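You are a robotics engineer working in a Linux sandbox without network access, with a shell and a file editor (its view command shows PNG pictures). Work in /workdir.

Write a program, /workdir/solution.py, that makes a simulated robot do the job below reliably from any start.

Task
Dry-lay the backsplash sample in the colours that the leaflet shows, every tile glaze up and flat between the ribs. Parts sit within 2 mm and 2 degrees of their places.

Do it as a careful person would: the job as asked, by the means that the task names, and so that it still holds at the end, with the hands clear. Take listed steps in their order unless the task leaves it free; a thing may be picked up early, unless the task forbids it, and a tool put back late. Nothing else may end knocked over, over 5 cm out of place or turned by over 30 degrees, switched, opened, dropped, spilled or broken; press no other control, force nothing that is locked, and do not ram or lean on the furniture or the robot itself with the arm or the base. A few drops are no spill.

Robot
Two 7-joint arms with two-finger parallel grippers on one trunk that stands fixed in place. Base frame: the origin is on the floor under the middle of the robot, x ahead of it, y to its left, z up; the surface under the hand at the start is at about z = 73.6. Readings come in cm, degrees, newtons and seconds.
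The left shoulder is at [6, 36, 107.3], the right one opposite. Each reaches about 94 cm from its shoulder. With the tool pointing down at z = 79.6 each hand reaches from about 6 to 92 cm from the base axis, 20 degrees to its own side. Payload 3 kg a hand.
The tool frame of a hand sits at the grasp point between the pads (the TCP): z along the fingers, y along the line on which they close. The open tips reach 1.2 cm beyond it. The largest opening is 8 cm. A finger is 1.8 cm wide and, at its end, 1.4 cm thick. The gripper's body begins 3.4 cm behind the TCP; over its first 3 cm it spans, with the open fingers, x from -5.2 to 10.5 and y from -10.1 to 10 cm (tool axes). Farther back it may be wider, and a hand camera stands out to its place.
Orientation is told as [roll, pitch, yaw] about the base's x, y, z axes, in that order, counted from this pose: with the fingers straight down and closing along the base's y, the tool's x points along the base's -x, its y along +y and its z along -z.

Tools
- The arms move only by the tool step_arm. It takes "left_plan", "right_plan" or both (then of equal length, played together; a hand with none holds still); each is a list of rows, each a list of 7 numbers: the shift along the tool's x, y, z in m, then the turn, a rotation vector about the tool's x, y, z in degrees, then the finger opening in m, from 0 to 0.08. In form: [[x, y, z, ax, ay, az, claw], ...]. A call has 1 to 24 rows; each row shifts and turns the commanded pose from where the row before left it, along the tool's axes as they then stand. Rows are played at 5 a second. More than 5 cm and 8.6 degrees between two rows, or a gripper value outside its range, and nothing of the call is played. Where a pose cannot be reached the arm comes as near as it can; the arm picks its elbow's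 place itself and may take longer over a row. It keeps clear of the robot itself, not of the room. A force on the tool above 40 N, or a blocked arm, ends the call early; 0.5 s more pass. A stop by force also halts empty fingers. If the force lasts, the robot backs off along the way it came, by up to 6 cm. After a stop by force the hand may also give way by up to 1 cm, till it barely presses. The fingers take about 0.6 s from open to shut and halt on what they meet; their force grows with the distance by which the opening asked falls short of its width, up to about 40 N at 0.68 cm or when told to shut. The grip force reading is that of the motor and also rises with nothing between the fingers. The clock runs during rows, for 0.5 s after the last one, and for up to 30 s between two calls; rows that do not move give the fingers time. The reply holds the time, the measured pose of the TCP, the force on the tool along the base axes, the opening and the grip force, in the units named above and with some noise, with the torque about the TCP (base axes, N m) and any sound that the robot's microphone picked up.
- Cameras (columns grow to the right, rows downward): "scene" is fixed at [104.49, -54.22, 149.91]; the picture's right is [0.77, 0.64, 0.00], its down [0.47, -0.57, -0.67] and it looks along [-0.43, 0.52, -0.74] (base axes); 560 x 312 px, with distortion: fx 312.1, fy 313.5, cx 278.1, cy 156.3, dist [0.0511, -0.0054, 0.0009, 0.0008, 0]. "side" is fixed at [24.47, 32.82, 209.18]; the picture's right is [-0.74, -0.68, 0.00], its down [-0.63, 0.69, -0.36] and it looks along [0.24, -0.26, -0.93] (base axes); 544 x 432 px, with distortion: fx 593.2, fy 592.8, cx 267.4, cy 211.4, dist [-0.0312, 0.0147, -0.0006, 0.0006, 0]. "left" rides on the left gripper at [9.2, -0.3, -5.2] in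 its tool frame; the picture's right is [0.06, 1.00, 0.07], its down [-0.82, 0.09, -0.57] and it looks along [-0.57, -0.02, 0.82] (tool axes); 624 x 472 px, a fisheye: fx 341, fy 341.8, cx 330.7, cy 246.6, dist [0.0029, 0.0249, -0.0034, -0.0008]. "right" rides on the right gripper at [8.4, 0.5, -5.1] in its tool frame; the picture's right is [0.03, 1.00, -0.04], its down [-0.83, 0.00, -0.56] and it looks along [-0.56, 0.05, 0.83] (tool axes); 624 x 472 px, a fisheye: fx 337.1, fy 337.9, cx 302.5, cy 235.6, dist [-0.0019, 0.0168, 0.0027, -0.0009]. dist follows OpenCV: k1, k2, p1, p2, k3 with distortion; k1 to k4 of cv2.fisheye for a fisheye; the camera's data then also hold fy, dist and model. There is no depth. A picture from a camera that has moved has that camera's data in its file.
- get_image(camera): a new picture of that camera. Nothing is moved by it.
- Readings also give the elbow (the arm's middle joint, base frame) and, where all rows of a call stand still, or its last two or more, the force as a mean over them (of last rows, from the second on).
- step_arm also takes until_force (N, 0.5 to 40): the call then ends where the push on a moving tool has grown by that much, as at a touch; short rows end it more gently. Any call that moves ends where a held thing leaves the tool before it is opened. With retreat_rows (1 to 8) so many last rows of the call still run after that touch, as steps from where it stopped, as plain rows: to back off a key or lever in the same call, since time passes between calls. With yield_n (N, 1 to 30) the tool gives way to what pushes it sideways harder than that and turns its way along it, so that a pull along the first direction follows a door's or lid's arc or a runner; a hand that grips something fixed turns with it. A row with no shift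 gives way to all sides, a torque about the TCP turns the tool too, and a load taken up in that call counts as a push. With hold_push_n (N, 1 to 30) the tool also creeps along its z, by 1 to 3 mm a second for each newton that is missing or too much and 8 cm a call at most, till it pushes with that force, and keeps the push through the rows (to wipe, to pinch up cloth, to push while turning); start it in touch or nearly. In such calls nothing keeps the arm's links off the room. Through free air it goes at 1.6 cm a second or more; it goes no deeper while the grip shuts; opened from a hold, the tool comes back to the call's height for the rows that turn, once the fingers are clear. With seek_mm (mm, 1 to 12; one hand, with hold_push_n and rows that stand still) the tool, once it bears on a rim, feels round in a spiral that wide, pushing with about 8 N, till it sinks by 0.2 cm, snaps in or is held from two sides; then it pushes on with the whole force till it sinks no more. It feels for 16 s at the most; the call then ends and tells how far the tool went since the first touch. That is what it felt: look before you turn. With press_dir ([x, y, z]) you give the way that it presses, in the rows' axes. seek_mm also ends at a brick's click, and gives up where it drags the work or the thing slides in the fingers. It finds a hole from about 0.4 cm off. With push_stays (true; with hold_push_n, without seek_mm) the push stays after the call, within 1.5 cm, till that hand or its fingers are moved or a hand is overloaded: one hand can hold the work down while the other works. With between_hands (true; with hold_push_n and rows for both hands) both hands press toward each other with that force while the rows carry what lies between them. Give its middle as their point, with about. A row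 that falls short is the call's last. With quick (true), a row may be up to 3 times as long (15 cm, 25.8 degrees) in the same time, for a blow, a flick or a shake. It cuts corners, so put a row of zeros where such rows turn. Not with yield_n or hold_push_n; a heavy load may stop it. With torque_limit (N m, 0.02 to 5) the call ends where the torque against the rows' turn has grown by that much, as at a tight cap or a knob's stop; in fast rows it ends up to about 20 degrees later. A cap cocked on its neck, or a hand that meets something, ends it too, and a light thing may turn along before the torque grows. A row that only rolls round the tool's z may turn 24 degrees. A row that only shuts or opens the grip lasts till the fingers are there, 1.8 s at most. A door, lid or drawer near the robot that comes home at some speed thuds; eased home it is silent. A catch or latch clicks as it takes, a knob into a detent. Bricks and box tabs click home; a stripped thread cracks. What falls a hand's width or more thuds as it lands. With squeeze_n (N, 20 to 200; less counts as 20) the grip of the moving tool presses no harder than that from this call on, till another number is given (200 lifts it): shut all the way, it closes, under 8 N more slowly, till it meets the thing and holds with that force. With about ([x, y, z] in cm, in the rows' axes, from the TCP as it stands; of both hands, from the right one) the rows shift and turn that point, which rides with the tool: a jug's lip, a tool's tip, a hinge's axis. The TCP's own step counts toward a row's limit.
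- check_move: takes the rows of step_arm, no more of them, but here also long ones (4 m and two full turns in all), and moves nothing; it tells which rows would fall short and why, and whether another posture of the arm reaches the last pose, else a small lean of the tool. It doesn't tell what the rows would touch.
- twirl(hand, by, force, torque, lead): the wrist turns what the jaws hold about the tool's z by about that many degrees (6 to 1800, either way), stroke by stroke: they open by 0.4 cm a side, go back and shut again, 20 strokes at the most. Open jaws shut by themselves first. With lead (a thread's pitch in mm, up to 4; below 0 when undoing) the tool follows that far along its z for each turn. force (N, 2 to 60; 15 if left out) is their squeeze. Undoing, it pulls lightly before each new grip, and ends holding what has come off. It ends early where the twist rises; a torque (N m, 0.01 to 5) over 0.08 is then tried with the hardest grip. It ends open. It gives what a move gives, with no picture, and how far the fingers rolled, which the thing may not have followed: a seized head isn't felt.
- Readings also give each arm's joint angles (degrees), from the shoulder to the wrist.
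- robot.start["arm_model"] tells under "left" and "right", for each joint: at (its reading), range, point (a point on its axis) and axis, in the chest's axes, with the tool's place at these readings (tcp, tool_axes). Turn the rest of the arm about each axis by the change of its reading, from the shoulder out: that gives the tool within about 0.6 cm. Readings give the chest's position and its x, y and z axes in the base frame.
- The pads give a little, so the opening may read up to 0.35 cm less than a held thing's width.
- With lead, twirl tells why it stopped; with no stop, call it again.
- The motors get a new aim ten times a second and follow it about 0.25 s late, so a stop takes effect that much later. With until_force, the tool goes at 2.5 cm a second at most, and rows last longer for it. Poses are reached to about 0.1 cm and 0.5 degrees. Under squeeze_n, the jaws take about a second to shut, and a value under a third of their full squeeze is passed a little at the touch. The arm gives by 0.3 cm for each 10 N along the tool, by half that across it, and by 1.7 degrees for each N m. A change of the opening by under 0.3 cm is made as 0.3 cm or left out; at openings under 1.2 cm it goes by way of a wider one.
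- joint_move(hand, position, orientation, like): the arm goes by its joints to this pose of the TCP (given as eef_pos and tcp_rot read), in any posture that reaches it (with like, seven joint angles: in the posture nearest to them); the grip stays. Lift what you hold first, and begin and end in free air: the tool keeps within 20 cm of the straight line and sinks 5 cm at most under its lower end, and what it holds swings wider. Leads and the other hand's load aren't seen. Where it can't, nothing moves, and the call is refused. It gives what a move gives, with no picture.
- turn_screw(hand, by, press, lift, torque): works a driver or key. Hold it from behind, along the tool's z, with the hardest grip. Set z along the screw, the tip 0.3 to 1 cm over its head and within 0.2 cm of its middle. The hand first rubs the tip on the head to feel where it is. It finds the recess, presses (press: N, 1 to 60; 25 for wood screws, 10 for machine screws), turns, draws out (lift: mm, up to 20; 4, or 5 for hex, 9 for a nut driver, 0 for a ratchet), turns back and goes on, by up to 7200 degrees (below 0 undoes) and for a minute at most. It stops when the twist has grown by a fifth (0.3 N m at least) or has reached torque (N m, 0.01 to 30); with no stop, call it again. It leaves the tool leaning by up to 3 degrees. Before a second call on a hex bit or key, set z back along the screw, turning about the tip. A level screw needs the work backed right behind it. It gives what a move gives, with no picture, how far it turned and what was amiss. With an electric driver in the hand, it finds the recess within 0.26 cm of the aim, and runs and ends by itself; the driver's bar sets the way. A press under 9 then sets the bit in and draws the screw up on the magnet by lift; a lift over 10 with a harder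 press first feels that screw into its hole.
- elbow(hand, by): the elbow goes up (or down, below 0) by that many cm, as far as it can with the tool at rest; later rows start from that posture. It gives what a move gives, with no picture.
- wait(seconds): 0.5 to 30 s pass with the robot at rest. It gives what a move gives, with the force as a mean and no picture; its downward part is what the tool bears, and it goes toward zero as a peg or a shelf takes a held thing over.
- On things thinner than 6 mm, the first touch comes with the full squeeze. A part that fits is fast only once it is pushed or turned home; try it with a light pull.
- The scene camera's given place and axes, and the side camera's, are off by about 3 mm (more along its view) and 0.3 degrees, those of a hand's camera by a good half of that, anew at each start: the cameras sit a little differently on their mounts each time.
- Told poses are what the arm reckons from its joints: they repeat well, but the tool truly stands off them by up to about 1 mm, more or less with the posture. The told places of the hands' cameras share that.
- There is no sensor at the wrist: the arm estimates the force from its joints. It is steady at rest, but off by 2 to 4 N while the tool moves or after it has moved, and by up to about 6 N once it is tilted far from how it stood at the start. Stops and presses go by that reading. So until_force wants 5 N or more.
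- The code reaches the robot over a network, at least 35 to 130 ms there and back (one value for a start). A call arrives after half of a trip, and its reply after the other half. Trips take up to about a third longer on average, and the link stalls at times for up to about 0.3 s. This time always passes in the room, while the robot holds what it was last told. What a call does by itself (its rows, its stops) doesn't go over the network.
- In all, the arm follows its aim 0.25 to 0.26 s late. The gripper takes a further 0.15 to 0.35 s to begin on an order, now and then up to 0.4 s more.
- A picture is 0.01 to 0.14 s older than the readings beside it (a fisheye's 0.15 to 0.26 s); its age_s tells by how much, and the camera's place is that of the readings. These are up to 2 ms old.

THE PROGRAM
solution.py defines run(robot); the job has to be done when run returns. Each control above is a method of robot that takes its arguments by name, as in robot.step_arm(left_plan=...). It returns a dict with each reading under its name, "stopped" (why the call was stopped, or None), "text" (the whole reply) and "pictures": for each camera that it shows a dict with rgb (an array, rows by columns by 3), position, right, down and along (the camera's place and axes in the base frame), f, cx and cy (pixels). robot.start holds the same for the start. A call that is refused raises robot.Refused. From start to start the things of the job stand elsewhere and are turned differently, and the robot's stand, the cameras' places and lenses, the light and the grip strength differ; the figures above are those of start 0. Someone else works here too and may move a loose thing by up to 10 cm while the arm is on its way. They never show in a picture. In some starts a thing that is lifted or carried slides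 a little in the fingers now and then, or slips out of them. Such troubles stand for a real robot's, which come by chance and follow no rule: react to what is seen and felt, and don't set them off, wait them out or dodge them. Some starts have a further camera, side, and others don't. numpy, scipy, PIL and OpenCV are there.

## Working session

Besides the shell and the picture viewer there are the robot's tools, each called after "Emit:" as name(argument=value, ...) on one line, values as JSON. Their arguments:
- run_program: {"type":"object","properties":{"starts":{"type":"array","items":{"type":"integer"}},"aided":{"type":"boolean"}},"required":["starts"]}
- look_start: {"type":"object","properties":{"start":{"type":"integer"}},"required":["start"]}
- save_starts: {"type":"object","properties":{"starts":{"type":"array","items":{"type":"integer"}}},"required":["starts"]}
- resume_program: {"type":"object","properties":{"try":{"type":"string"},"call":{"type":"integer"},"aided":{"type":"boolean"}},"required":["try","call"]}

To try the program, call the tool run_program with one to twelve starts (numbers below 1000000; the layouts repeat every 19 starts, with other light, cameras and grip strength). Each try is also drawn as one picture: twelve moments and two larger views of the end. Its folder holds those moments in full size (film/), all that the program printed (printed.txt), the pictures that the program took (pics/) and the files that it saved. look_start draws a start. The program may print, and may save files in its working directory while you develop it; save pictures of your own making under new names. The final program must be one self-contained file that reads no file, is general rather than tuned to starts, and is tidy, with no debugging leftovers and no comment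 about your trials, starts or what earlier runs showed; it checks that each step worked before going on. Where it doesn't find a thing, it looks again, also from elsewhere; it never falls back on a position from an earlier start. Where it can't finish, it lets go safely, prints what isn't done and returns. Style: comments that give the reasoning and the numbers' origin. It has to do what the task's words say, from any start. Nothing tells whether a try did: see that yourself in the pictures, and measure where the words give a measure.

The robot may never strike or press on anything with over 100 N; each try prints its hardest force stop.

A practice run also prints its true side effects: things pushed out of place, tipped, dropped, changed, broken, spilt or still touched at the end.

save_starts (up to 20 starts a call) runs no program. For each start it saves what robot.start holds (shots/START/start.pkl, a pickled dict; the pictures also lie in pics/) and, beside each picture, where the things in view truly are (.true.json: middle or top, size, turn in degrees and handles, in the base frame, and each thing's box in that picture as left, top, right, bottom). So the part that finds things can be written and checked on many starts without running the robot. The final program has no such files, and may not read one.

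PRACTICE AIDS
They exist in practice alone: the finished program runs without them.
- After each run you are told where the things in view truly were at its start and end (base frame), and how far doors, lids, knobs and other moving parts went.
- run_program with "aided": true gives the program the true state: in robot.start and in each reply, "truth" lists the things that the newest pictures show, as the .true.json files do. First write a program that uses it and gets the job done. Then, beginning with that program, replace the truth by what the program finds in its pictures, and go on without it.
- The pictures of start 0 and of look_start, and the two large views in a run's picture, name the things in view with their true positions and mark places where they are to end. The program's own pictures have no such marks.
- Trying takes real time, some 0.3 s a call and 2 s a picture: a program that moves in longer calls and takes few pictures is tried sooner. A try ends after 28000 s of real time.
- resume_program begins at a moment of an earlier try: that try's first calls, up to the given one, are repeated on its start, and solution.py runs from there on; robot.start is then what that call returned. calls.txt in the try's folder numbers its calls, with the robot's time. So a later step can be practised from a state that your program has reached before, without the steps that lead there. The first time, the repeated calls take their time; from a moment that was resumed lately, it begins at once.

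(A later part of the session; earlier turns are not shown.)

```bash
cd /workdir && cat src/e_*.py src/f_*.py
```

```text
# ----------------------------------------------------------------- the arms
class Setback(Exception):
    """A step did not work; the hand is made free and the step is planned anew."""


TOUCH = 6      # the lightest touch that stands out of the force reading's 2 to 4 N of error
GUARD = 9      # ends a move near things when it meets what it should not


class Arm:
    def __init__(self, robot, name):
        self.robot, self.name = robot, name
        self.side = 1 if name == 'left' else -1
        model = robot.start['arm_model'][name]
        self.shoulder = np.add(robot.start['chest position'], model['point'][0])
        self.middle = np.mean(model['range'][-1]) * self.side      # of the wrist's turn
        self.mount = np.zeros(6)       # error of the camera's told pose
        self.offset = np.zeros(3)      # makes both arms agree on where the board is
        self.read(robot.start)
        self.aim, self.opening = self.pose, min(self.gap, OPEN)

    def read(self, reply):
        angles = Rotation.from_euler('xyz', reply[self.name + '_tcp_rot'], degrees=True)
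        self.pose = Pose(reply[self.name + '_eef_pos'] + self.offset, angles.as_matrix() @ DOWN)
        self.gap = reply[self.name + '_finger_gap']

    def rebase(self, shift):
        self.offset = self.offset + shift
        self.pose, self.aim = self.pose.shifted(shift), self.aim.shifted(shift)

    def bearing(self, point):
        x, y, _ = point - self.shoulder
        return np.degrees(np.arctan2(y, x))

    def twist(self, pose):
        """The wrist's turn, counted from the middle of its range: the yaw less the arm's bearing."""
        return (pose.yaw - self.bearing(pose.p) - self.middle + 180) % 360 - 180

    def strain(self, pose):
        """Least, and 0, with the camera on the robot's side and a little outward."""
        return abs(self.twist(pose) - 25 * self.side) / 100

    def slack(self, pose):
        """How much farther than this pose the arm could stretch.

        By the arm model the wrist lies 20.7 cm behind the TCP and 8.8 cm off
        the tool's axis, and at most 71.9 cm from the shoulder.
        """
        if abs(self.twist(pose)) > 150:        # the joint goes 164 degrees either way
            return -np.inf
        x, y, z = pose.local(self.shoulder)
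        return 71.9 - np.hypot(np.hypot(x, y) - 8.8, z + 20.7)

    def nearest(self, pose):
        """The pose, drawn level toward the shoulder until it is well in reach."""
        inward = unit((self.shoulder - pose.p) * [1, 1, 0])
        return next((pose.shifted(k * inward) for k in range(40) if self.slack(pose.shifted(k * inward)) > 2), pose)

    def way(self, start, goal, step):
        """Poses up to the goal, at most `step` cm and 8 degrees apart."""
        yaw = self.twist(goal) + self.bearing(goal.p) - self.twist(start) - self.bearing(start.p)
        lean = turn_vector(start.R.T @ turn(z=-yaw) @ goal.R)
        shift = goal.p - start.p
        count = int(max(np.linalg.norm(shift) / step, (abs(yaw) + np.linalg.norm(lean)) / 8)) + 1
        return [Pose(start.p + t * shift, turn(z=t * yaw) @ start.R @ turn(*t * lean))
                for t in np.arange(1, count + 1) / count]

    def move(self, *goals, step=4.0, opening=None, rest=2, **options):
        """Go through the goals and stand for `rest` rows.  Returns why it was stopped, if it was."""
        self.opening = self.opening if opening is None else opening
        poses = [self.aim]
        for goal in goals:
            poses += self.way(poses[-1], goal, step)
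        rows = []
        for pose in poses[1:] + poses[-1:] * rest:
            change = self.aim.inverse() @ pose
            row = np.r_[change.p.round(2), turn_vector(change.R).round(1)]
            self.aim = self.aim.nudged(row)
            rows.append(np.r_[row[:3] / 100, row[3:], self.opening / 100].tolist())
        for first in range(0, len(rows), 24):
            try:
                reply = self.robot.step_arm(**{self.name + '_plan': rows[first:first + 24]}, **options)
            except self.robot.Refused as refusal:
                self.aim = self.pose
                raise Setback(f'a move was refused: {refusal}') from refusal
            self.read(reply)
            if reply['stopped']:
                break
        # After a stop, or a row that fell short, the robot goes on from where the tool is.
        if reply['stopped'] or np.linalg.norm(self.aim.p - self.pose.p) > 1:
            self.aim = self.pose
        return reply['stopped']

    def correct(self, goal):
        """Take out the last millimetre that friction in the joints leaves after a move."""
        for _ in range(3):
            error = self.pose.inverse() @ goal
            if np.linalg.norm(error.p * [1, 1, 0.5]) < 0.045 and np.linalg.norm(turn_vector(error.R)) < 0.45:
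                break
            self.aim = self.pose
            self.move(goal, rest=1)

    def set_fingers(self, opening):
        self.move(opening=min(opening, OPEN), rest=1)

    def feel(self, goal):
        """Creep toward the goal.  Returns whether something was touched on the way."""
        return bool(self.move(goal, step=0.15, rest=0, until_force=TOUCH))

    def look(self):
        picture = self.robot.get_image(camera=self.name)['pictures'][self.name]
        view = View(picture, self.mount, hand_boxes(self.pose, self.gap))
        view.told = view.told.shifted(self.offset)
        return view


# ----------------------------------------------------------------- planning
# The fingertips take a tile by its top 0.3 cm only.  When they come down on
# the neighbours, its underside is then 0.2 cm down between the ribs.
GRIP_DEPTH = 0.3
PLAY = 0.3                     # the fingers come down this much wider than the tile
SLACK = 0.7                    # an arm stays this far short of its full stretch


def turns_of(tile):
    """The turns about its z that leave a tile looking the same."""
    return [Pose(R=turn(z=yaw)) for yaw in range(0, 360, 90 if tile.half[0] == tile.half[1] else 180)]


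def holds_of(tile, square_on):
    """Poses of the tool in a tile's axes in which it grips the tile, each with a cost.

    Only a grip that is square on will do for laying.  A leaning hand reaches
    farther and clears the leaflet, as long as one fingertip stays over the
    plank while the other still gets below the tile's edge.
    """
    offsets = [x for x in np.arange(-3, 4) * 0.8 if abs(x) < tile.half[0] - 1.3]
    ways = itertools.product((0, 0.24, -0.24, 0.46, -0.46), range(-28, 29, 7), offsets)
    for (stagger, pitch, offset), turned in itertools.product([(0, 0, 0)] if square_on else ways, turns_of(tile)):
        roll = np.degrees(np.arctan(stagger / (2 * tile.half[1])))
        depth = GRIP_DEPTH + 0.42 * abs(stagger) - 0.8 * abs(np.sin(np.radians(pitch)))
        tips = Pose([offset, 0, tile.half[2] - depth], turn(x=roll) @ turn(y=pitch) @ DOWN)
        yield abs(offset) + 6 * abs(stagger) + abs(pitch) / 6, turned @ tips @ Pose(-TIP * UP)


@dataclass
class Grip:
    arm: Arm
    tile: Tile
    hold: Pose


class Scene:
    """What is known of the table, and what the arms can do on it."""

    def __init__(self, arms):
        self.arms, self.board = arms, None
        self.fixtures, self.loose = [], []     # the leaflet; the tiles that are not laid yet
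        self.margin = 0.1      # room beside the fingers: twice the error of a close look

    def solids(self, but=None, each_rib=False):
        return self.board.solids(each_rib) + self.fixtures + [t for t in self.loose if t is not but]

    def clear(self, tool, gap, solids):
        points = tool.place(hand_points(gap, self.margin))
        return all(box.distance(points).min() > 0.02 for box in solids)

    def laying_pose(self, arm, pocket, tile, hold):
        """Where the tool stands when the tile that it holds lies in the pocket."""
        seat = self.board.seat(pocket)
        return min((seat @ turned @ hold for turned in turns_of(tile)), key=arm.strain)

    def layers(self, pocket):
        """The arms that reach this pocket, the nearer first."""
        tool = self.board.seat(pocket) @ Pose(2 * UP)
        slack = {arm: arm.slack(Pose(tool.p, DOWN)) for arm in self.arms}
        return sorted((arm for arm in self.arms if slack[arm] > SLACK), key=lambda arm: -slack[arm])

    def grips(self, tile, arms, square_on, solids):
        """The grips on a tile that are in reach and have room, best first."""
        options = []
        for cost, hold in holds_of(tile, square_on):
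            tool = tile.pose @ hold
            for arm in arms:
                if arm.slack(tool) > SLACK and tool.tilt < 35:
                    options.append((cost + arm.strain(tool) + 1.5 / arm.slack(tool), arm, hold))
        solids = [box for box in solids if box.distance(tile.pose.p) < 16]
        for cost, arm, hold in sorted(options, key=lambda option: option[0]):
            if self.clear(tile.pose @ hold, 2 * tile.half[1] + PLAY, solids):
                yield cost, Grip(arm, tile, hold)

    def laying_grip(self, tile, pocket, solids):
        """The best grip with which this tile goes straight to the pocket: (cost, grip) or None."""
        way = np.linalg.norm(self.board.seat(pocket).p - tile.pose.p)
        return next(((cost + way / 10, grip) for cost, grip in self.grips(tile, self.layers(pocket), True, solids)
                     if grip.arm.slack(self.laying_pose(grip.arm, pocket, tile, grip.hold)) > SLACK), None)

    def free_place(self, grip, pocket):
        """A pose on the table before the plank from which the tile can go on to the pocket."""
        board, tile = self.board, grip.tile
        front = (BASE_AHEAD - BASE[0] / 2) * board.scale - tile.half[1] - 3
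        height = tile.half[2] - (SLAB[2] + BASE[2]) * board.scale
        places = [board.pose @ Pose([x, y, height], turn(z=90)) @ turned for x in (front, front - 6)
                  for y in range(-30, 31, 3) for turned in turns_of(tile)]
        solids = self.solids(but=tile)

        def cost(place):
            turning = abs(grip.arm.twist(place @ grip.hold) - grip.arm.twist(tile.pose @ grip.hold))
            return (np.linalg.norm(place.p - tile.pose.p) + np.linalg.norm(place.p - board.seat(pocket).p)
                    + turning / 10)

        for place in sorted(places, key=cost):
            tool = place @ grip.hold
            if (grip.arm.slack(tool) > 3 * SLACK
                    and all(t.distance(place.p) > tile.half[0] + 3 for t in self.loose if t is not tile)
                    and self.clear(tool, 2 * tile.half[1] + PLAY, solids)
                    and self.laying_grip(tile.moved(place), pocket, solids)):
                return place
        return None

    def pressing_poses(self, tile):
        """Arms and poses with the shut fingertips on a tile's middle, the most upright first."""
        top = tile.pose.place(tile.half[2] * UP)
        corners = lattice((-FINGER_WIDTH / 2, -FINGER_THICK), (FINGER_WIDTH / 2, FINGER_THICK), 2) + TIP * UP
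        for lean, yaw in itertools.product(range(0, 36, 5), (0, -90, -180)):
            for arm in sorted(self.arms, key=lambda arm: np.linalg.norm(top - arm.shoulder)):
                R = turn(z=arm.bearing(top)) @ turn(y=-lean) @ turn(z=yaw * arm.side) @ DOWN
                tips = corners.reshape(-1, 3) @ R.T
                depth = tips @ tile.pose.R[:, 2]
                yield arm, Pose(top - tips[depth < depth.min() + 0.1].mean(0), R)

    def slid(self, tile, way):
        """The tile as it would lie after each centimetre of a slide.

        The slide ends before a side meets something, and before more than a
        quarter of the tile stands out over an edge.
        """
        ground, solids = self.solids(but=tile), self.solids(but=tile, each_rib=True)
        rim, normals = outline(tile.half, 0.25, 0)
        front = rim[normals @ tile.pose.R.T @ way > 0.1] - tile.half[2] * UP
        core = tile.pose.place(outline(tile.half * 0.5, 2, 0)[0])
        level = heights(ground, core).min()
        for length in range(1, 15):
            near = [box for box in solids if box.distance(tile.pose.p) < tile.half[0] + 3]
            climb = max(0, -way @ tile.pose.R[:, 2]) * UP
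            ahead = tile.pose.place(front) + np.linspace(0.2, 1, 5)[:, None, None] * (way + climb)
            if ((heights(near, ahead, 0.15) > ahead[..., 2] + 0.25).any()
                    or heights(ground, core + length * way).min() < level - 0.1):
                return
            tile = resting(tile.moved(tile.pose.shifted(way)), near, 0.15)
            yield tile

    def slides(self, tile, longest):
        """The slides that a fingertip can make, the shortest first: (arm, tool, the tile afterwards)."""
        solids = self.solids(but=tile)
        presses = [(arm, tool) for arm, tool in self.pressing_poses(tile)
                   if arm.slack(tool) > SLACK and self.clear(tool, 0, solids)]
        courses = [self.slid(tile, turn(z=angle)[:, 0]) for angle in self.board.pose.yaw + np.arange(0, 360, 22.5)]
        for ends in itertools.islice(itertools.zip_longest(*courses), longest if presses else 0):
            for after in filter(None, ends):
                for arm, tool in presses:
                    end = tool.shifted(after.pose.p - tile.pose.p)
                    if arm.slack(end) > SLACK and self.clear(end, 0, solids):
                        yield arm, tool, after
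                        break

    def plan(self, tiles, pocket, may_lay=True):
        """The next thing to do to get one of these tiles to the pocket.

        Laying it at once is best.  Next best is a short slide that gives the
        fingers room or brings it in reach, then carrying it to the table
        between both arms, and last a slide after which that can be done.
        """
        def fetch(tile, solids):
            for cost, grip in itertools.islice(self.grips(tile, self.arms, False, solids), 12):
                place = self.free_place(grip, pocket)
                if place:
                    return cost, grip, place
            return None

        def lay(tile, solids):
            return self.laying_grip(tile, pocket, solids)

        for kind, test, longest in (('lay', lay, 5), ('fetch', fetch, 15))[0 if may_lay else 1:]:
            options = list(filter(None, (test(tile, self.solids(but=tile)) for tile in tiles)))
            if options:
                return kind, min(options, key=lambda option: option[0])[1:]
            for tile in tiles:
                solids = self.solids(but=tile)
                for arm, tool, after in self.slides(tile, longest):
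                    shift = after.pose.p - tile.pose.p
                    # A slide may fall a little short, so it has to serve 0.4 cm before its end too.
                    if test(after, solids) and test(after.moved(after.pose.shifted(-0.4 * unit(shift))), solids):
                        options.append((np.linalg.norm(shift), arm, tile, tool, shift))
                        break
            if options:
                return 'slide', min(options, key=lambda option: option[0])[1:]
        return None, ()
```

```bash
cd /workdir && cat src/g_*.py
```

```text
# ------------------------------------------------------------------ the job
TABLE = 73.6                   # the table's rough height, from the data sheet
PRESS = 0.25                   # aiming this far past a touch presses with about 6 N
SEATED = 0.15                  # a touch errs by 0.05 cm; a rib lifts a tile's middle by 0.25 cm
MOST_SETBACKS = 40             # after so many, more trying would only do harm


class Job(Scene):
    def __init__(self, robot):
        super().__init__([Arm(robot, 'left'), Arm(robot, 'right')])
        self.colours = {}      # by pocket, from the leaflet
        self.held = None       # the Grip on the tile that is in a hand
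        self.setbacks = 0

    # ---- getting about
    def over_board(self, x, y, z, yaw=0, pitch=0):
        return self.board.pose @ Pose([x, y, z], turn(z=yaw) @ turn(y=pitch) @ DOWN)

    def cruising_height(self, *tools):
        """The height of the TCP at which hand and tile pass over everything on the table.

        A tile is carried low, so that it lands flat and whole if it slips,
        but with room for its ends to dip by 10 degrees.
        """
        points, clearance = hand_points(OPEN, 0), 2.0
        if self.held:
            tile = self.held.tile.moved(self.held.hold.inverse())
            points, clearance = np.vstack([points, tile.corners()]), 0.3 + 0.17 * tile.half[0]
        top = max([self.board.pose.p[2] + THICK] + [tile.corners()[:, 2].max() for tile in self.loose])
        return top + clearance - min((points @ tool.R[2]).min() for tool in tools)

    def checked(self, arm, stopped):
        if self.held and abs(arm.gap - 2 * self.held.tile.half[1]) > 0.5:
            self.held = None
            raise Setback('the tile slipped out of the fingers')
        if stopped:
            raise Setback('the hand met something on its way')

    def lift(self, arm, height):
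        if arm.aim.p[2] < height - 0.1:
            stopped = arm.move(arm.aim.at_height(height), step=1 if self.held else 3, rest=0)
            self.checked(arm, stopped)

    def cross(self, arm, goal, opening=None):
        """Up, across and down.  The hand turns over the board, where it is clear of the leaflet."""
        low = self.cruising_height(arm.aim, goal)
        self.lift(arm, low)
        start, end = arm.aim, goal.at_height(max(low, goal.p[2]))
        start_back, end_back = (
            pose.shifted(-max(self.board.pose.local(pose.p)[0] - 10, 0) * self.board.pose.R[:, 0])
            for pose in (start, end))
        stopped = arm.move(start_back, end_back, end, step=2 if self.held else 4, opening=opening)
        self.checked(arm, stopped)
        if goal.p[2] < low - 0.1:
            self.checked(arm, arm.move(goal, until_force=GUARD))

    def park(self, arm):
        """Draw a hand back beside its own shoulder, out of the other's way."""
        place = Pose([42, 46 * arm.side, TABLE + 26], DOWN)
        if np.linalg.norm(arm.aim.p - place.p) > 2:
            self.lift(arm, self.cruising_height(arm.aim) + 6)
            self.cross(arm, place, OPEN)

    def travel(self, arm, goal, opening=None):
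        for other in self.arms:
            if other is not arm:
                self.park(other)
        self.cross(arm, goal, opening)

    def look_from(self, arm, pose):
        self.travel(arm, arm.nearest(pose), OPEN)
        return arm.look()

    def touch(self, arm, tool, within):
        """Feel with shut fingers where they should touch.  Returns how much higher they did."""
        self.travel(arm, tool.shifted(within * UP), opening=0)
        arm.correct(tool.shifted(within * UP))
        if not arm.feel(tool.shifted(-within * UP)):
            raise Setback('the fingertips found nothing to touch')
        return arm.pose.p[2] - tool.p[2]

    # ---- finding out how things are
    def find_board(self):
        """Sight the board from high up until two sightings cross."""
        sightings = []
        for (x, y), arm in itertools.product(((56, 19), (42, 24), (56, 42), (68, 24)), self.arms):
            arm.move(arm.aim.at_height(TABLE + 30), Pose([x, y * arm.side, TABLE + 30], DOWN), opening=OPEN)
            view = arm.look()
            board = sight_board(view, TABLE + BASE[2] + SLAB[2])
            if board:
                sightings.append((view.camera.p, board))
            if len(sightings) > 1:
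                board, spread = min((board_at(sightings[-2:], TABLE + z) for z in np.arange(-3, 8, 0.1)),
                                    key=lambda crossing: crossing[1])
                if spread < 0.8:
                    return board
        raise Setback('the backer board is not in sight')

    def measure_board(self, arm):
        """Feel the board's height in an oblong pocket, then see it from five sides."""
        pocket = min((p for p in POCKETS if p[2:] == (2, 1, 90)),
                     key=lambda p: np.linalg.norm(self.board.seat(p).p - arm.shoulder))
        floor = self.board.seat(pocket).at_height(self.board.pose.p[2] + TIP)
        rise = self.touch(arm, Pose(floor.p, self.board.pose.R @ DOWN), 2.0)
        views = [self.look_from(arm, self.over_board(x, y * arm.side, z + rise, -yaw * arm.side))
                 for x, y, z, yaw in ((0, 3, 5, 0), (-2, 6, 5, 90), (-2, 3, 9, 170), (0, 0, 11, 90), (0, 3, 13, 0))]
        board, support = calibrate(self.board.moved(self.board.pose.shifted(rise * UP)), views)
        if support < 0.7:
            raise Setback('the ribs do not match the pattern')
        return board

    def read_leaflet(self):
        """Read the colours, until two views agree on them."""
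        arm = min(self.arms, key=lambda arm: np.linalg.norm(self.board.pose.p - arm.shoulder))
        for x, y, z in ((11, 0, 26), (5, -6, 24), (5, 8, 28)):
            views = [self.look_from(arm, self.over_board(x, y + apart, z, pitch=-33)) for apart in (4, -7)]
            sheet = leaflet_plane(views, self.board)
            one, other = (read_panel(view, sheet) for view in views)
            if one and other and one[0] == other[0]:
                self.colours, self.fixtures = other[0], [other[1]]
                return
        raise Setback('the leaflet cannot be read')

    def prepare(self):
        left, right = self.arms
        self.board = self.find_board()
        self.board = self.measure_board(left)
        right.rebase(self.board.pose.p - self.measure_board(right).pose.p)
        self.read_leaflet()
        self.survey()

    def follow_board(self, views, guesses=()):
        """Keep track of the board, which has play in its cleats on a plank that lies loose.

        It is sought close by first, then farther off and at the guessed poses.
        The right pose has a support over 0.8; a pitch off, 0.7 still fits.
        """
        board, fits = self.board, []
        for pose, reach in [(board.pose, 0.25)] + [(pose, 0.8) for pose in (board.pose, *guesses)]:
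            guess = board.moved(pose.at_height(board.pose.p[2]))
            spread = (reach / 2, reach / 2, 0.05, 0.05, 0.05, 1.5 * reach)
            fits.append(fit(guess, views, guess.laid_tiles() + self.loose, spread, reach))
            if fits[-1].support > 0.77 and fits[-1].count > 100 * reach:
                pose = fits[-1].model.pose
                self.board = board.moved(Pose(pose.p, turn(z=pose.yaw)).at_height(board.pose.p[2]))
                return fits[-1]
        return fits[0]

    def survey(self, near=None):
        """Look round, first `near` a point, until every tile that is still needed is found."""
        spots = [(x, y * side) for ring in (((-3, 27), (5, 11)), ((-11, 7), (8, 33), (-22, 10)), ((-16, 31), (0, 44)))
                 for side in (1, -1) for x, y in ring]
        if near is not None:   # the camera looks at the table about 6 cm ahead of the TCP
            x, y, _ = self.board.pose.local(near)
            spots = [(min(x - 2, 10), y + 5), (min(x - 9, 4), y - 5)] + \
                sorted(spots, key=lambda spot: np.hypot(spot[0] + 6 - x, spot[1] - y))
        views, before = [], self.loose
        for x, y in spots:
            pose = self.over_board(x, y, 15 if near is not None and len(views) < 2 else 23)
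            views.append(self.look_from(self.handiest(pose), pose))
            if len(views) % 2:
                continue
            if self.follow_board(views).support < 0.55:
                sighted = (sight_board(view, self.board.pose.p[2]) for view in views[-2:])
                self.follow_board(views, [board.pose for board in sighted if board])
            # A tile that shows only in part may lie under a fallen one.  If that
            # doesn't lead to the missing tiles, it is taken to have moved.
            least = 0.25 if len(views) <= 4 else 0.85
            kept = [tile for tile in before if not any(view.sees(tile.corners()).all() for view in views)
                    or shows_colour(tile, views, self.board, self.solids(but=tile)) > least]
            self.loose = kept
            for tumbled in (False, True):
                self.loose = self.loose + find_tiles(views, self.board, self.missing(), self.loose, tumbled)
            if not self.missing():
                return

    def missing(self):
        """How many tiles of each colour are still needed and not found."""
        needed = Counter(colour for pocket, colour in self.colours.items() if pocket not in self.board.laid)
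        return needed - Counter(tile.colour for tile in self.loose)

    def handiest(self, pose):
        """The arm that reaches a pose and has the shorter way to it."""
        return min(self.arms, key=lambda arm: (max(3 - arm.slack(pose), 0), np.linalg.norm(arm.aim.p - pose.p)))

    def confirm(self, arm, tile, tool):
        """Measure a tile and its neighbours closely, from over the pose `tool`."""
        views = [self.look_from(arm, tool.shifted(5 * UP))]
        found = locate(tile, views, self.solids(but=tile, each_rib=True))
        if found.support < 0.8:                # a glint or a shadow: look from farther back too
            views.append(self.look_from(arm, (tool @ Pose([4, 2, 0])).shifted(7 * UP)))
            found = locate(tile, views, self.solids(but=tile, each_rib=True))
        if found.support < 0.6:
            self.lose(tile, 'is not where it was')
        tile.pose = found.model.pose
        for other in self.loose:
            if other is not tile and other.distance(tile.pose.p) < tile.half[1] + 2.5:
                found = fit(other, views, self.solids(but=other), FLAT, 0.3)
                if found.support > 0.7:
                    other.pose = found.model.pose

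    def lose(self, tile, why):
        """Forget where a tile is, so that it is looked for afresh."""
        self.loose.remove(tile)
        raise Setback(f'the {tile.colour} tile {why}')

    # ---- handling a tile
    def slide(self, arm, tile, tool, shift):
        """Press on a tile and draw it along: the pads grip better than the clay does."""
        start = tile.pose.p
        self.confirm(arm, tile, tool)
        off = tile.pose.p - start
            return
        if abs(self.touch(arm, tool.shifted(off), 0.8)) > 0.4:
            self.lose(tile, 'is not under the fingertips')
        pressed = arm.aim.shifted(-PRESS * UP)
        if arm.move(pressed, pressed.shifted(shift), step=0.3, until_force=2 * GUARD):
            self.lose(tile, 'does not slide')
        tile.pose = tile.pose.shifted(shift)

    def pick(self, grip):
        """Grip a tile.  Returns False if the close look calls for another plan."""
        arm, tile, width = grip.arm, grip.tile, 2 * grip.tile.half[1]
        self.confirm(arm, tile, tile.pose @ grip.hold)
        tool = tile.pose @ grip.hold
        if arm.slack(tool) < SLACK / 2 or not self.clear(tool, width + PLAY / 2, self.solids(but=tile)):
            return False
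        above = tool @ Pose(-1.2 * UP)
        self.travel(arm, above, width + PLAY)
        arm.correct(above)
        if arm.move(tool, until_force=TOUCH) or tool.local(arm.pose.p)[2] < -0.13:
            self.margin += 0.15
            self.lose(tile, 'leaves the fingers no room')
        arm.set_fingers(0)
        # Shutting has centred the tile and turned it square; its height is unchanged.
        centred = (arm.pose @ grip.hold.inverse()).at_height(tile.pose.p[2])
        found = fit(tile.moved(centred), [arm.look()], self.solids(but=tile), GRIPPED, 0.4)
        if abs(arm.gap - width) > 0.4 or found.support < 0.6:
            arm.set_fingers(width + PLAY)
            self.lose(tile, 'is not between the fingers')
        self.loose.remove(tile)
        self.held = Grip(arm, tile, found.model.pose.inverse() @ arm.pose)
        return True

    def release(self):
        grip, self.held = self.held, None
        grip.arm.set_fingers(2 * grip.tile.half[1] + 2 * PLAY)

    def set_down(self, place):
        arm, tile, tool = self.held.arm, self.held.tile, place @ self.held.hold
        self.travel(arm, tool.shifted(1.6 * UP))       # a tile that has slid hangs up to 1.3 cm lower
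        touched = arm.feel(tool.shifted(-0.7 * UP))
        self.checked(arm, None)
        if not touched:
            raise Setback('there is nothing to set the tile down on')
        self.release()
        self.loose.append(tile.moved(place))

    def aim_at(self, pocket):
        """Measure the board and the hold from beside the pocket, which the tile would hide.

        The second and third looks are from over the pocket's far end, whose
        rib would else be behind the fingers.
        """
        grip, views = self.held, []
        arm, tile = grip.arm, grip.tile
        tool = self.laying_pose(arm, pocket, tile, grip.hold)
        aside = np.copysign(tile.half[1] + 1.6, tool.local(self.board.pose.p)[1])
        x, y = np.array(pocket[:2]) * PITCH
        lever = np.array([[1, 0, 0, 0, 0, -np.radians(y)], [0, 1, 0, 0, 0, np.radians(x)]])
        for shift in ((2, aside), (-tile.half[0] - 1, -aside), (-tile.half[0] - 1, aside)):
            pose = (tool @ Pose([*shift, 0])).at_height(self.cruising_height(tool))
            self.travel(arm, pose if arm.slack(pose) > SLACK else arm.nearest(pose))
            views.append(arm.look())
            held = fit(tile.moved(arm.pose @ grip.hold.inverse()), views[-1:], (), HELD, 0.25)
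            if held.support < 0.6:
                raise Setback('the tile has slid in the fingers')
            grip.hold = held.model.pose.inverse() @ arm.pose
            views[-1].hand.append(held.model)
            found = self.follow_board(views)
            # A tile has 0.08 cm of room on each side; the pocket is to be known to a quarter of that.
            if found.support > 0.77 and np.diag(lever @ found.covariance @ lever.T).max() < 0.02 ** 2:
                break
        if found.support < 0.55:
            raise Setback('the board is not where it was')
        return self.laying_pose(arm, pocket, tile, grip.hold)

    def insert(self, pocket):
        """Lower the held tile between the ribs until it or the fingertips bear, and let go."""
        arm = self.held.arm
        for _ in range(2):
            tool = self.aim_at(pocket)
            self.travel(arm, tool.shifted((THICK + 0.3) * UP))
            arm.correct(tool.shifted((THICK + 0.3) * UP))
            over_ribs = tool.shifted((RIB_HEIGHT + 0.2) * UP)
            if not arm.feel(over_ribs):
                arm.correct(over_ribs)
                arm.feel(tool.shifted(-0.4 * UP))
            self.checked(arm, None)
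            if arm.pose.p[2] < over_ribs.p[2]:
                return self.release()
        raise Setback('the tile does not go down between its neighbours')

    def settle(self, arm, pocket):
        """Feel whether a tile lies flat in this pocket, and rub it home if it rides on a rib."""
        tile = self.board.tile(self.colours[pocket], self.board.seat(pocket))
        tool = self.laying_pose(arm, pocket, tile, Pose((tile.half[2] + TIP) * UP, DOWN))
        rise = self.touch(arm, tool, THICK + 0.3)
        # The arm gives by 0.2 cm before the tile moves.  Once the tile drops, the press is gone.
        for radius in (0.4, 0.6, 0.8):
            if rise < SEATED:
                break
            pressed = arm.aim.shifted(-PRESS * UP)
            circle = [pressed.shifted(radius * turn(z=angle)[:, 0]) for angle in range(0, 391, 30)]
            arm.move(pressed, *circle, pressed, step=0.25, until_force=2 * GUARD)
            rise = self.touch(arm, tool, THICK + 0.3)
        if abs(rise) < SEATED:
            self.board.laid[pocket] = tile.colour
        return pocket in self.board.laid

    # ---- the order of work
    def advance(self, pocket):
        """Do the next thing toward filling a pocket."""
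        colour, seat = self.colours[pocket], self.board.seat(pocket)
        space = self.board.tile(colour, seat)
        tiles = [tile for tile in self.loose if tile.colour == colour]
        for tile in tiles:     # one that has all but fallen into place needs no new grip
            if space.distance(tile.corners()).max() < 0.8 and self.settle(self.layers(pocket)[0], pocket):
                return self.loose.remove(tile)
        floor = seat.place(lattice(-space.half[:2], space.half[:2], 0.3))
        in_way = [tile for tile in self.loose if heights([tile], floor).any()]
        # A tile that has fallen on the board or on another tile goes first.
        fallen = [tile for tile in tiles if tile.pose.p[2] > self.board.pose.p[2] - 0.3]
        for choice in ([in_way] if in_way else [fallen, tiles]):
            kind, how = self.plan(choice, pocket, may_lay=all(tile in tiles for tile in choice))
            if kind == 'slide':
                self.slide(*how)
            elif kind == 'fetch' and self.pick(how[0]):
                self.set_down(how[1])
            elif kind == 'lay' and self.pick(how[0]):
                self.insert(pocket)
                if not self.settle(how[0].arm, pocket):
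                    raise Setback(f'the {colour} tile does not lie flat in its pocket')
            if kind:
                return
        self.loose = [tile for tile in self.loose if tile not in (in_way or tiles)]
        raise Setback(f'no {colour} tile can be got at')

    def free_hand(self, pocket):
        """Put a held tile on the table, or else back, or else let it go where it is."""
        for choose in (lambda: self.free_place(self.held, pocket), lambda: self.held.tile.pose):
            place = self.held and choose()
            if place:
                try:
                    self.set_down(place)
                except Setback as setback:
                    print(f'Setting a tile down: {setback}.')
        if self.held:
            self.held.arm.feel(self.held.arm.aim.at_height(self.board.pose.p[2]))
            self.release()

    def fill(self, pocket):
        """Work at a pocket until its tile is laid or the patience for it is used up."""
        self.margin, trouble = 0.1, None
        limit = min(self.setbacks + 8, MOST_SETBACKS)
        for _ in range(20):
            if pocket in self.board.laid or self.setbacks >= limit:
                return
            try:
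                if trouble is not None:
                    self.survey(trouble)
                    trouble = None
                self.advance(pocket)
            except Setback as setback:
                print(f'{describe(pocket, self.colours)}: {setback}.')
                trouble = min(self.arms, key=lambda arm: arm.pose.p[2]).pose.p
                self.free_hand(pocket)
                self.setbacks += 1

    def inspect(self):
        """Look the laid tiles over once more, and feel for any whose glaze doesn't show."""
        views = [self.look_from(arm, self.over_board(x, y * arm.side, 13))
                 for arm in self.arms for x, y in ((-6, 10), (1, 4))]
        self.follow_board(views)
        for pocket, tile in list(zip(self.board.laid, self.board.laid_tiles())):
            if shows_colour(tile, views, self.board, ()) < 0.8:
                del self.board.laid[pocket]
                if not self.settle(self.layers(pocket)[0], pocket):
                    print(f'{describe(pocket, self.colours)} is no longer in its pocket.')

    def work(self):
        for _ in range(3):
            try:
                if self.colours:
                    self.survey(self.board.pose.p)
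                else:
                    self.prepare()
                for pocket in POCKETS:
                    self.fill(pocket)
                self.inspect()
                if len(self.board.laid) == len(POCKETS) or self.setbacks >= MOST_SETBACKS:
                    return
            except Setback as setback:
                print(f'Looking round: {setback}.')


def describe(pocket, colours):
    return f'Tile {POCKETS.index(pocket) + 1} ({colours.get(pocket, "colour unread")})'


def run(robot):
    job = Job(robot)
    job.work()
    laid = job.board.laid if job.board else {}
    for arm in job.arms if job.board else ():
        try:
            job.park(arm)
        except Setback as setback:
            print(f'The {arm.name} hand is not drawn back: {setback}.')
    undone = [describe(pocket, job.colours) for pocket in POCKETS if pocket not in laid]
    print('Not done: ' + ', '.join(undone) + '.' if undone else 'All tiles are laid and checked.')
```

```bash
cd /workdir && cat dev/build.sh dev/rec.py dev/trace.py dev/stress.py dev/t_bench.py dev/bench.py dev/ed.py dev/sum.sh; ls runs
```

```text
#!/bin/bash
cd /workdir
if [ "$1" = final ]; then cat src/[a-z]_*.py > solution.py; else cat src/[a-z]_*.py dev/rec.py dev/trace.py "$@" > solution.py; fi
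python -m py_compile solution.py && wc -l solution.py; rm -rf __pycache__


import pickle as _pk, builtins as _b, time as _tm
_T0=_tm.time(); _MAXCALLS=1500
_f=open('detail.txt','w')
np.set_printoptions(precision=2,suppress=True,linewidth=200)
def note(*a): _b.print(*a,file=_f,flush=True)
class Rec:
    def __init__(s,r): s.r=r; s.start=r.start; s.Refused=r.Refused; s.log=[('start',{},r.start)]; s.last=r.start
    def __getattr__(s,n):
        def call(**k):
            if len(s.log)>_MAXCALLS or _tm.time()-_T0>3600 or _tm.process_time()>900: raise RuntimeError('watchdog')
            L=getattr(s.r,n)(**k); s.log.append((n,k,L)); s.last=L
            if n=='step_arm':
                h='left' if 'left_plan' in k else 'right'
                note('   ',len(s.log)-1,L['time_s'],h[0],len(k[h+'_plan']),{a:b for a,b in k.items() if 'plan' not in a},L[h+'_eef_pos'],L[h+'_tcp_rot'],'F',L[h+'_ft_force'],'g',L[h+'_finger_gap'],(L['stopped'] or '')[:90])
            else: note('   ',len(s.log)-1,n)
            return L
        return call
    def save(s):
        _pk.dump([(n,k,{a:(v if a!='pictures' else {c:dict(p) for c,p in v.items()}) for a,v in L.items()}) for n,k,L in s.log],open('log.pkl','wb'))
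import sys as _s, time as _t
_six=lambda e:' '.join('%.1f'%x for x in np.r_[e.p*10,turn_vector(e.R)])
_fit=fit
def fit(model,views,others,spread,reach):
    r=_fit(model,views,others,spread,reach); who=_s._getframe(1).f_code.co_name
    if who!='locate': note('  fit',who,getattr(model,'colour','board'),_six(model.pose.inverse()@r.model.pose),'sup %.2f n %d sd'%(r.support,r.count),np.sqrt(np.diag(r.covariance))[[0,1,5]]*[10,10,1])
    return r
_loc=locate
def locate(g,views,solids):
    r=_loc(g,views,solids)
    if _s._getframe(1).f_code.co_name!='find_tiles': note('  locate',g.colour,_six(g.pose.inverse()@r.model.pose),'sup %.2f n %d'%(r.support,r.count),r.model.pose.p,'%.1f'%r.model.pose.yaw)
    return r
def _wrap(name,before=None,after=None):
    f=getattr(Job,name)
    def g(self,*a,**k):
        if before: before(self,*a)
        r=f(self,*a,**k)
        if after: after(self,r,*a)
        return r
    setattr(Job,name,g)
_T=lambda t:'%s %s y%.0f t%.0f'%(t.colour[:3],t.pose.p,t.pose.yaw,t.pose.tilt)
_wrap('fill',lambda s,p:note('FILL',describe(p,s.colours),p))
_wrap('survey',lambda s,*a:note(' survey',*a),lambda s,r,*a:note(' surveyed',len(s.loose),'; '.join(map(_T,s.loose))))
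_wrap('touch',None,lambda s,r,arm,tool,w:note('  touch',_s._getframe(2).f_code.co_name,arm.name,'%.2f'%r))
_wrap('measure_board',None,lambda s,r,arm:note(' board',arm.name,r.pose.p,'%.2f %.4f'%(r.pose.yaw,r.scale),arm.mount))
_wrap('read_leaflet',None,lambda s,r:note(' leaflet',''.join(c[0] for c in s.colours.values()),s.board.pose.local(s.fixtures[0].corners()[[4,6]]).ravel(),'%.1f'%s.fixtures[0].pose.tilt))
def _pl(s,r,*a):
    k,h=r
    if k=='slide': note(' plan slide',h[0].name,_T(h[1]),'lean %.0f'%h[2].tilt,h[3])
    elif k: note(' plan',k,h[0].arm.name,_T(h[0].tile),'hold',h[0].hold.p,'%.0f'%h[0].hold.tilt,'slack %.1f'%h[0].arm.slack(h[0].tile.pose@h[0].hold),h[1].p if k=='fetch' else '')
_wrap('plan',None,_pl)
def _rel(s):
    t=s.held.arm.pose@s.held.hold.inverse(); pk=min(POCKETS,key=lambda p:np.linalg.norm(s.board.seat(p).p-t.p)); note('  release',s.board.seat(pk).local(t.p)*10)
_wrap('release',_rel)
_sg=shows_colour
def shows_colour(t,*a):
    r=_sg(t,*a)
    if _s._getframe(1).f_code.co_name=='inspect': note('  glaze',t.colour,'%.2f'%r)
    return r
_STATES=[]
def _state(s,tag,*more):
    b=s.board; _STATES.append(dict(tag=tag,call=len(s.arms[0].robot.log)-1,board=(b.pose.p,b.pose.R,b.scale,dict(b.laid)),loose=[(t.colour,t.pose.p,t.pose.R) for t in s.loose],colours=dict(s.colours),fixtures=[(f.pose.p,f.pose.R,f.half) for f in s.fixtures],arms=[(a.mount.copy(),a.offset.copy()) for a in s.arms],more=more))
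_wrap('survey',lambda s,*a:_state(s,'survey',*a),lambda s,r,*a:_state(s,'surveyed'))
_wrap('advance',lambda s,p:_state(s,'advance',p))
_wrap('inspect',lambda s:_state(s,'inspect'),lambda s,r:_state(s,'inspected'))
def _truth(s,r,*a):
    T=[]
    for n,k,L in s.arms[0].robot.log[::-1]:
        if n=='get_image':
            T+=[q for q in L.get('truth',[]) if q['name'].endswith('tile') and not any(np.linalg.norm(np.subtract(q['centre'],o['centre']))<.3 for o in T)]
            a=a+(0,)
            if len(a)>2: break
    for q in T:
        c=q['name'].split()[0]; own=[t for t in s.loose+s.board.laid_tiles() if t.colour==c]
        t=min(own,key=lambda t:np.linalg.norm(t.pose.p-q['centre'])) if own else None
        e=np.linalg.norm(t.pose.p-q['centre']) if t else 99
        if e>.35 or q['tilt']>1 or (t in s.loose and t.pose.p[2]>s.board.pose.p[2]-.3): note('TRUTH',c,s.board.pose.local(q['centre']),'yaw %.0f tilt %.0f'%(q['yaw'],q['tilt']),'| err %.2f'%e,'' if e>2 else 'yaw %.0f tilt %.0f'%(t.pose.yaw,t.pose.tilt))
_wrap('survey',None,_truth)
def print(*a): _b.print(*a); note('SAY',*a)
_run=run
def run(robot):
    R=Rec(robot); t=_t.time()
    try: _run(R)
    finally: R.save(); _pk.dump(_STATES,open('states.pkl','wb')); note('real',_t.time()-t,'cpu',_t.process_time())


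_ST=dict(rng=None,fresh=False,drops=Counter(),off=set(),pocket=None)
_DROPS,_OFFS=1,0.7
def _seed(s,p):
    _ST['pocket']=p
    if _ST['rng'] is None: _ST['rng']=np.random.default_rng(int(abs(s.board.pose.p.sum())*1e6)%2**31)
_wrap('fill',_seed)
_wrap('pick',None,lambda s,r,g:_ST.update(fresh=r))
_cross=Job.cross
def _cross2(s,arm,goal,opening=None):
    if s.held and s.held.arm is arm and _ST['fresh'] and _ST['drops'][_ST['pocket']]<_DROPS:
        _ST['fresh']=False; _ST['drops'][_ST['pocket']]+=1
        low=s.cruising_height(arm.aim,goal); s.lift(arm,low)
        a,e=arm.aim,goal.at_height(max(low,goal.p[2]))
        ab,eb=(p.shifted(-max(s.board.pose.local(p.p)[0]-10,0)*s.board.pose.R[:,0]) for p in(a,e))
        P=arm.way(a,ab,1)+arm.way(ab,eb,1)+arm.way(eb,e,1)
        k=int(_ST['rng'].uniform(.1,1)*len(P))
        s.checked(arm,arm.move(*P[:k:3],P[k],step=2,rest=0)); s.release(); raise Setback('INJECTED DROP')
    return _cross(s,arm,goal,opening)
Job.cross=_cross2
_aim=Job.aim_at
def aim_at(s,p):
    tool=_aim(s,p); r=_ST['rng']
    if p not in _ST['off']:
        _ST['off'].add(p)
        if r.random()<_OFFS:
            d=turn(z=r.uniform(0,360))[:,0]*r.uniform(.15,.35); y=r.uniform(-2,2); note('INJECT offset',d*10,'%.1f'%y)
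            tool=Pose(tool.p+d,turn(z=y)@tool.R)
    return tool
Job.aim_at=aim_at
_MAXCALLS=1500
import sys,time; sys.path.insert(0,'/workdir/dev')
from bench import *
ok=0; tot=0; sups=[]; t0=time.time()
for n in CASES():
    if len(sys.argv)>1 and not any(a in n for a in sys.argv[1:]): continue
    s,b,loose,V,T=case(n); V=V[:2]; sc=Scene([]); sc.board=b; sc.loose=loose
    kept=[t for t in loose if not any(v.sees(t.corners()).all() for v in V) or shows_colour(t,V,b,sc.solids(but=t))>.25]
    need=Counter(c for p,c in s['colours'].items() if p not in b.laid); new=[]
    for tu in(False,True): new+=find_tiles(V,b,need-Counter(t.colour for t in kept+new),kept+new,tu)
    for t in new:
        if not any(t.colour in q['name'] and np.linalg.norm(t.pose.p-q['centre'])<1.5 for v in V for q in v.truth): print(n,'FALSE',t.colour,t.face,b.pose.local(t.pose.p),'t%.0f'%t.pose.tilt)
    for q in T:
        c=[t for t in new if t.colour in q['name'] and np.linalg.norm(t.pose.p-q['centre'])<1.5]; tot+=1
        if not c: print(n,'MISSED',q['name'],b.pose.local(q['centre']),q['yaw'],q['tilt']); continue
        t=c[0]; e=np.linalg.norm(t.pose.p-q['centre']); dt=abs(t.pose.tilt-abs(q['tilt']-{'glaze':0,'side':90,'back':180}[t.face]))
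        sup=fit(t,V,b.solids(True)+kept,LEANING,.1).support; sups.append(sup)
        if e>.25 or dt>2.5 or sup<.75 or t.face!='glaze': print(n,t.colour,t.face,'err %.2f tilt %.0f/%d sup %.2f yaw %.0f/%.0f'%(e,t.pose.tilt,q['tilt'],sup,t.pose.yaw,q['yaw']))
        ok+=e<=.25 and dt<=2.5
print(ok,'of',tot,'time %.0f'%(time.time()-t0),np.percentile(sups,[0,10,50]))
"""Cuts the surveys after a drop out of a dev run, as small test cases."""
import sys; sys.path.insert(0,'/workdir/dev')
from data import *
def cut(d):
    L=pickle.load(open(f'/workdir/runs/{d}/log.pkl','rb')); ST=pickle.load(open(f'/workdir/runs/{d}/states.pkl','rb')); seen=[]
    crash=min([i for i,(n,k,r) in enumerate(L) if i and 'heard: crash' in r.get('text','')]+[1e9])
    for s,e in zip(ST,ST[1:]):
        if s['tag']!='survey' or not s['more'] or s['call']>crash: continue
        pics=[]; last=None
        for i in range(s['call'],e['call']+1):
            n,k,r=L[i]
            if n!='get_image': last=r
            elif len(pics)<4 and last:
                h=k['camera']; pics.append((h,r['pictures'][h],last[h+'_eef_pos'],last[h+'_tcp_rot'],last[h+'_finger_gap'],r.get('truth')))
        if not pics: continue
        b=board_of(s); known=[(c,p) for c,p,R in s['loose']]+[(t.colour,t.pose.p) for t in b.laid_tiles()]
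        T={tuple(np.round(q['centre'])):q for p in pics[:2] for q in p[5] if q['name'].endswith('tile') and not any(c in q['name'] and np.linalg.norm(p_-q['centre'])<.6 for c,p_ in known+seen)}
        if not T: continue
        seen+=[(q['name'].split()[0],np.array(q['centre'])) for q in T.values()]
        pickle.dump((s,pics,list(T.values())),open(f'/workdir/tmp/cases/{d}_{s["call"]:04d}.pkl','wb'))
def board_of(s): p,R,sc,laid=s['board']; return Board(Pose(p,R),sc,dict(laid))
def case(name):
    s,pics,T=pickle.load(open(f'/workdir/tmp/cases/{name}.pkl','rb')); b=board_of(s); V=[]
    for h,p,pos,rot,gap,truth in pics:
        mount,off=s['arms'][h=='right']
        tool=Pose(pos+off,Rotation.from_euler('xyz',rot,degrees=True).as_matrix()@DOWN)
        v=View(p,mount,hand_boxes(tool,gap)); v.told=v.told.shifted(off); v.truth=truth; V.append(v)
    return s,b,[b.tile(c,Pose(p,R)) for c,p,R in s['loose']],V,T
CASES=lambda:sorted(os.path.basename(f)[:-4] for f in glob.glob('/workdir/tmp/cases/*.pkl'))
def crop(v,p,r=110,z=1.6,models=(),others=()):
    u=v.project(np.array(p)); im=draw(v,models,others,z=z)[::-1,::-1]
    return cv2.getRectSubPix(np.ascontiguousarray(im),(int(2*r*z*1.2),int(1.4*r*z)),tuple(u*z))[::-1,::-1]
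if __name__=='__main__':
    os.makedirs('/workdir/tmp/cases',exist_ok=True)
    for d in sys.argv[1:]: cut(d)
def sub(p,a,b,new):
    s=open(p).read(); i=s.index(a); j=s.index(b,i) if b else len(s); open(p,'w').write(s[:i]+new+s[j:])
def rep(p,a,b):
    s=open(p).read(); assert s.count(a)==1,(a,s.count(a)); open(p,'w').write(s.replace(a,b))
A,B,C,D,E,F,G=['/workdir/src/'+n+'.py' for n in 'a_geometry b_things c_vision d_finding e_arm f_planning g_job'.split()]
#!/bin/bash
for d in /workdir/runs/$1*; do echo "== $(basename $d) $(tail -1 $d/calls.txt) $(grep '^real' $d/detail.txt 2>/dev/null| cut -c1-50)"; 
 [ -f $d/detail.txt ] && { echo "rises: $(grep 'touch settle' $d/detail.txt | awk '{printf "%s ",$4}')"; echo "glaze: $(grep '  glaze' $d/detail.txt | awk '{printf "%s ",$3}')"; grep -n SAY $d/detail.txt | cut -c1-120; } || cat $d/printed.txt; done
002_start0
004_start0
005_start1
006_start1
006_start10
006_start14
006_start15
006_start17
006_start3
007_start0
007_start10
008_start0
008_start15
009_start1
009_start3
010_start0
010_start10
010_start14
010_start17
```

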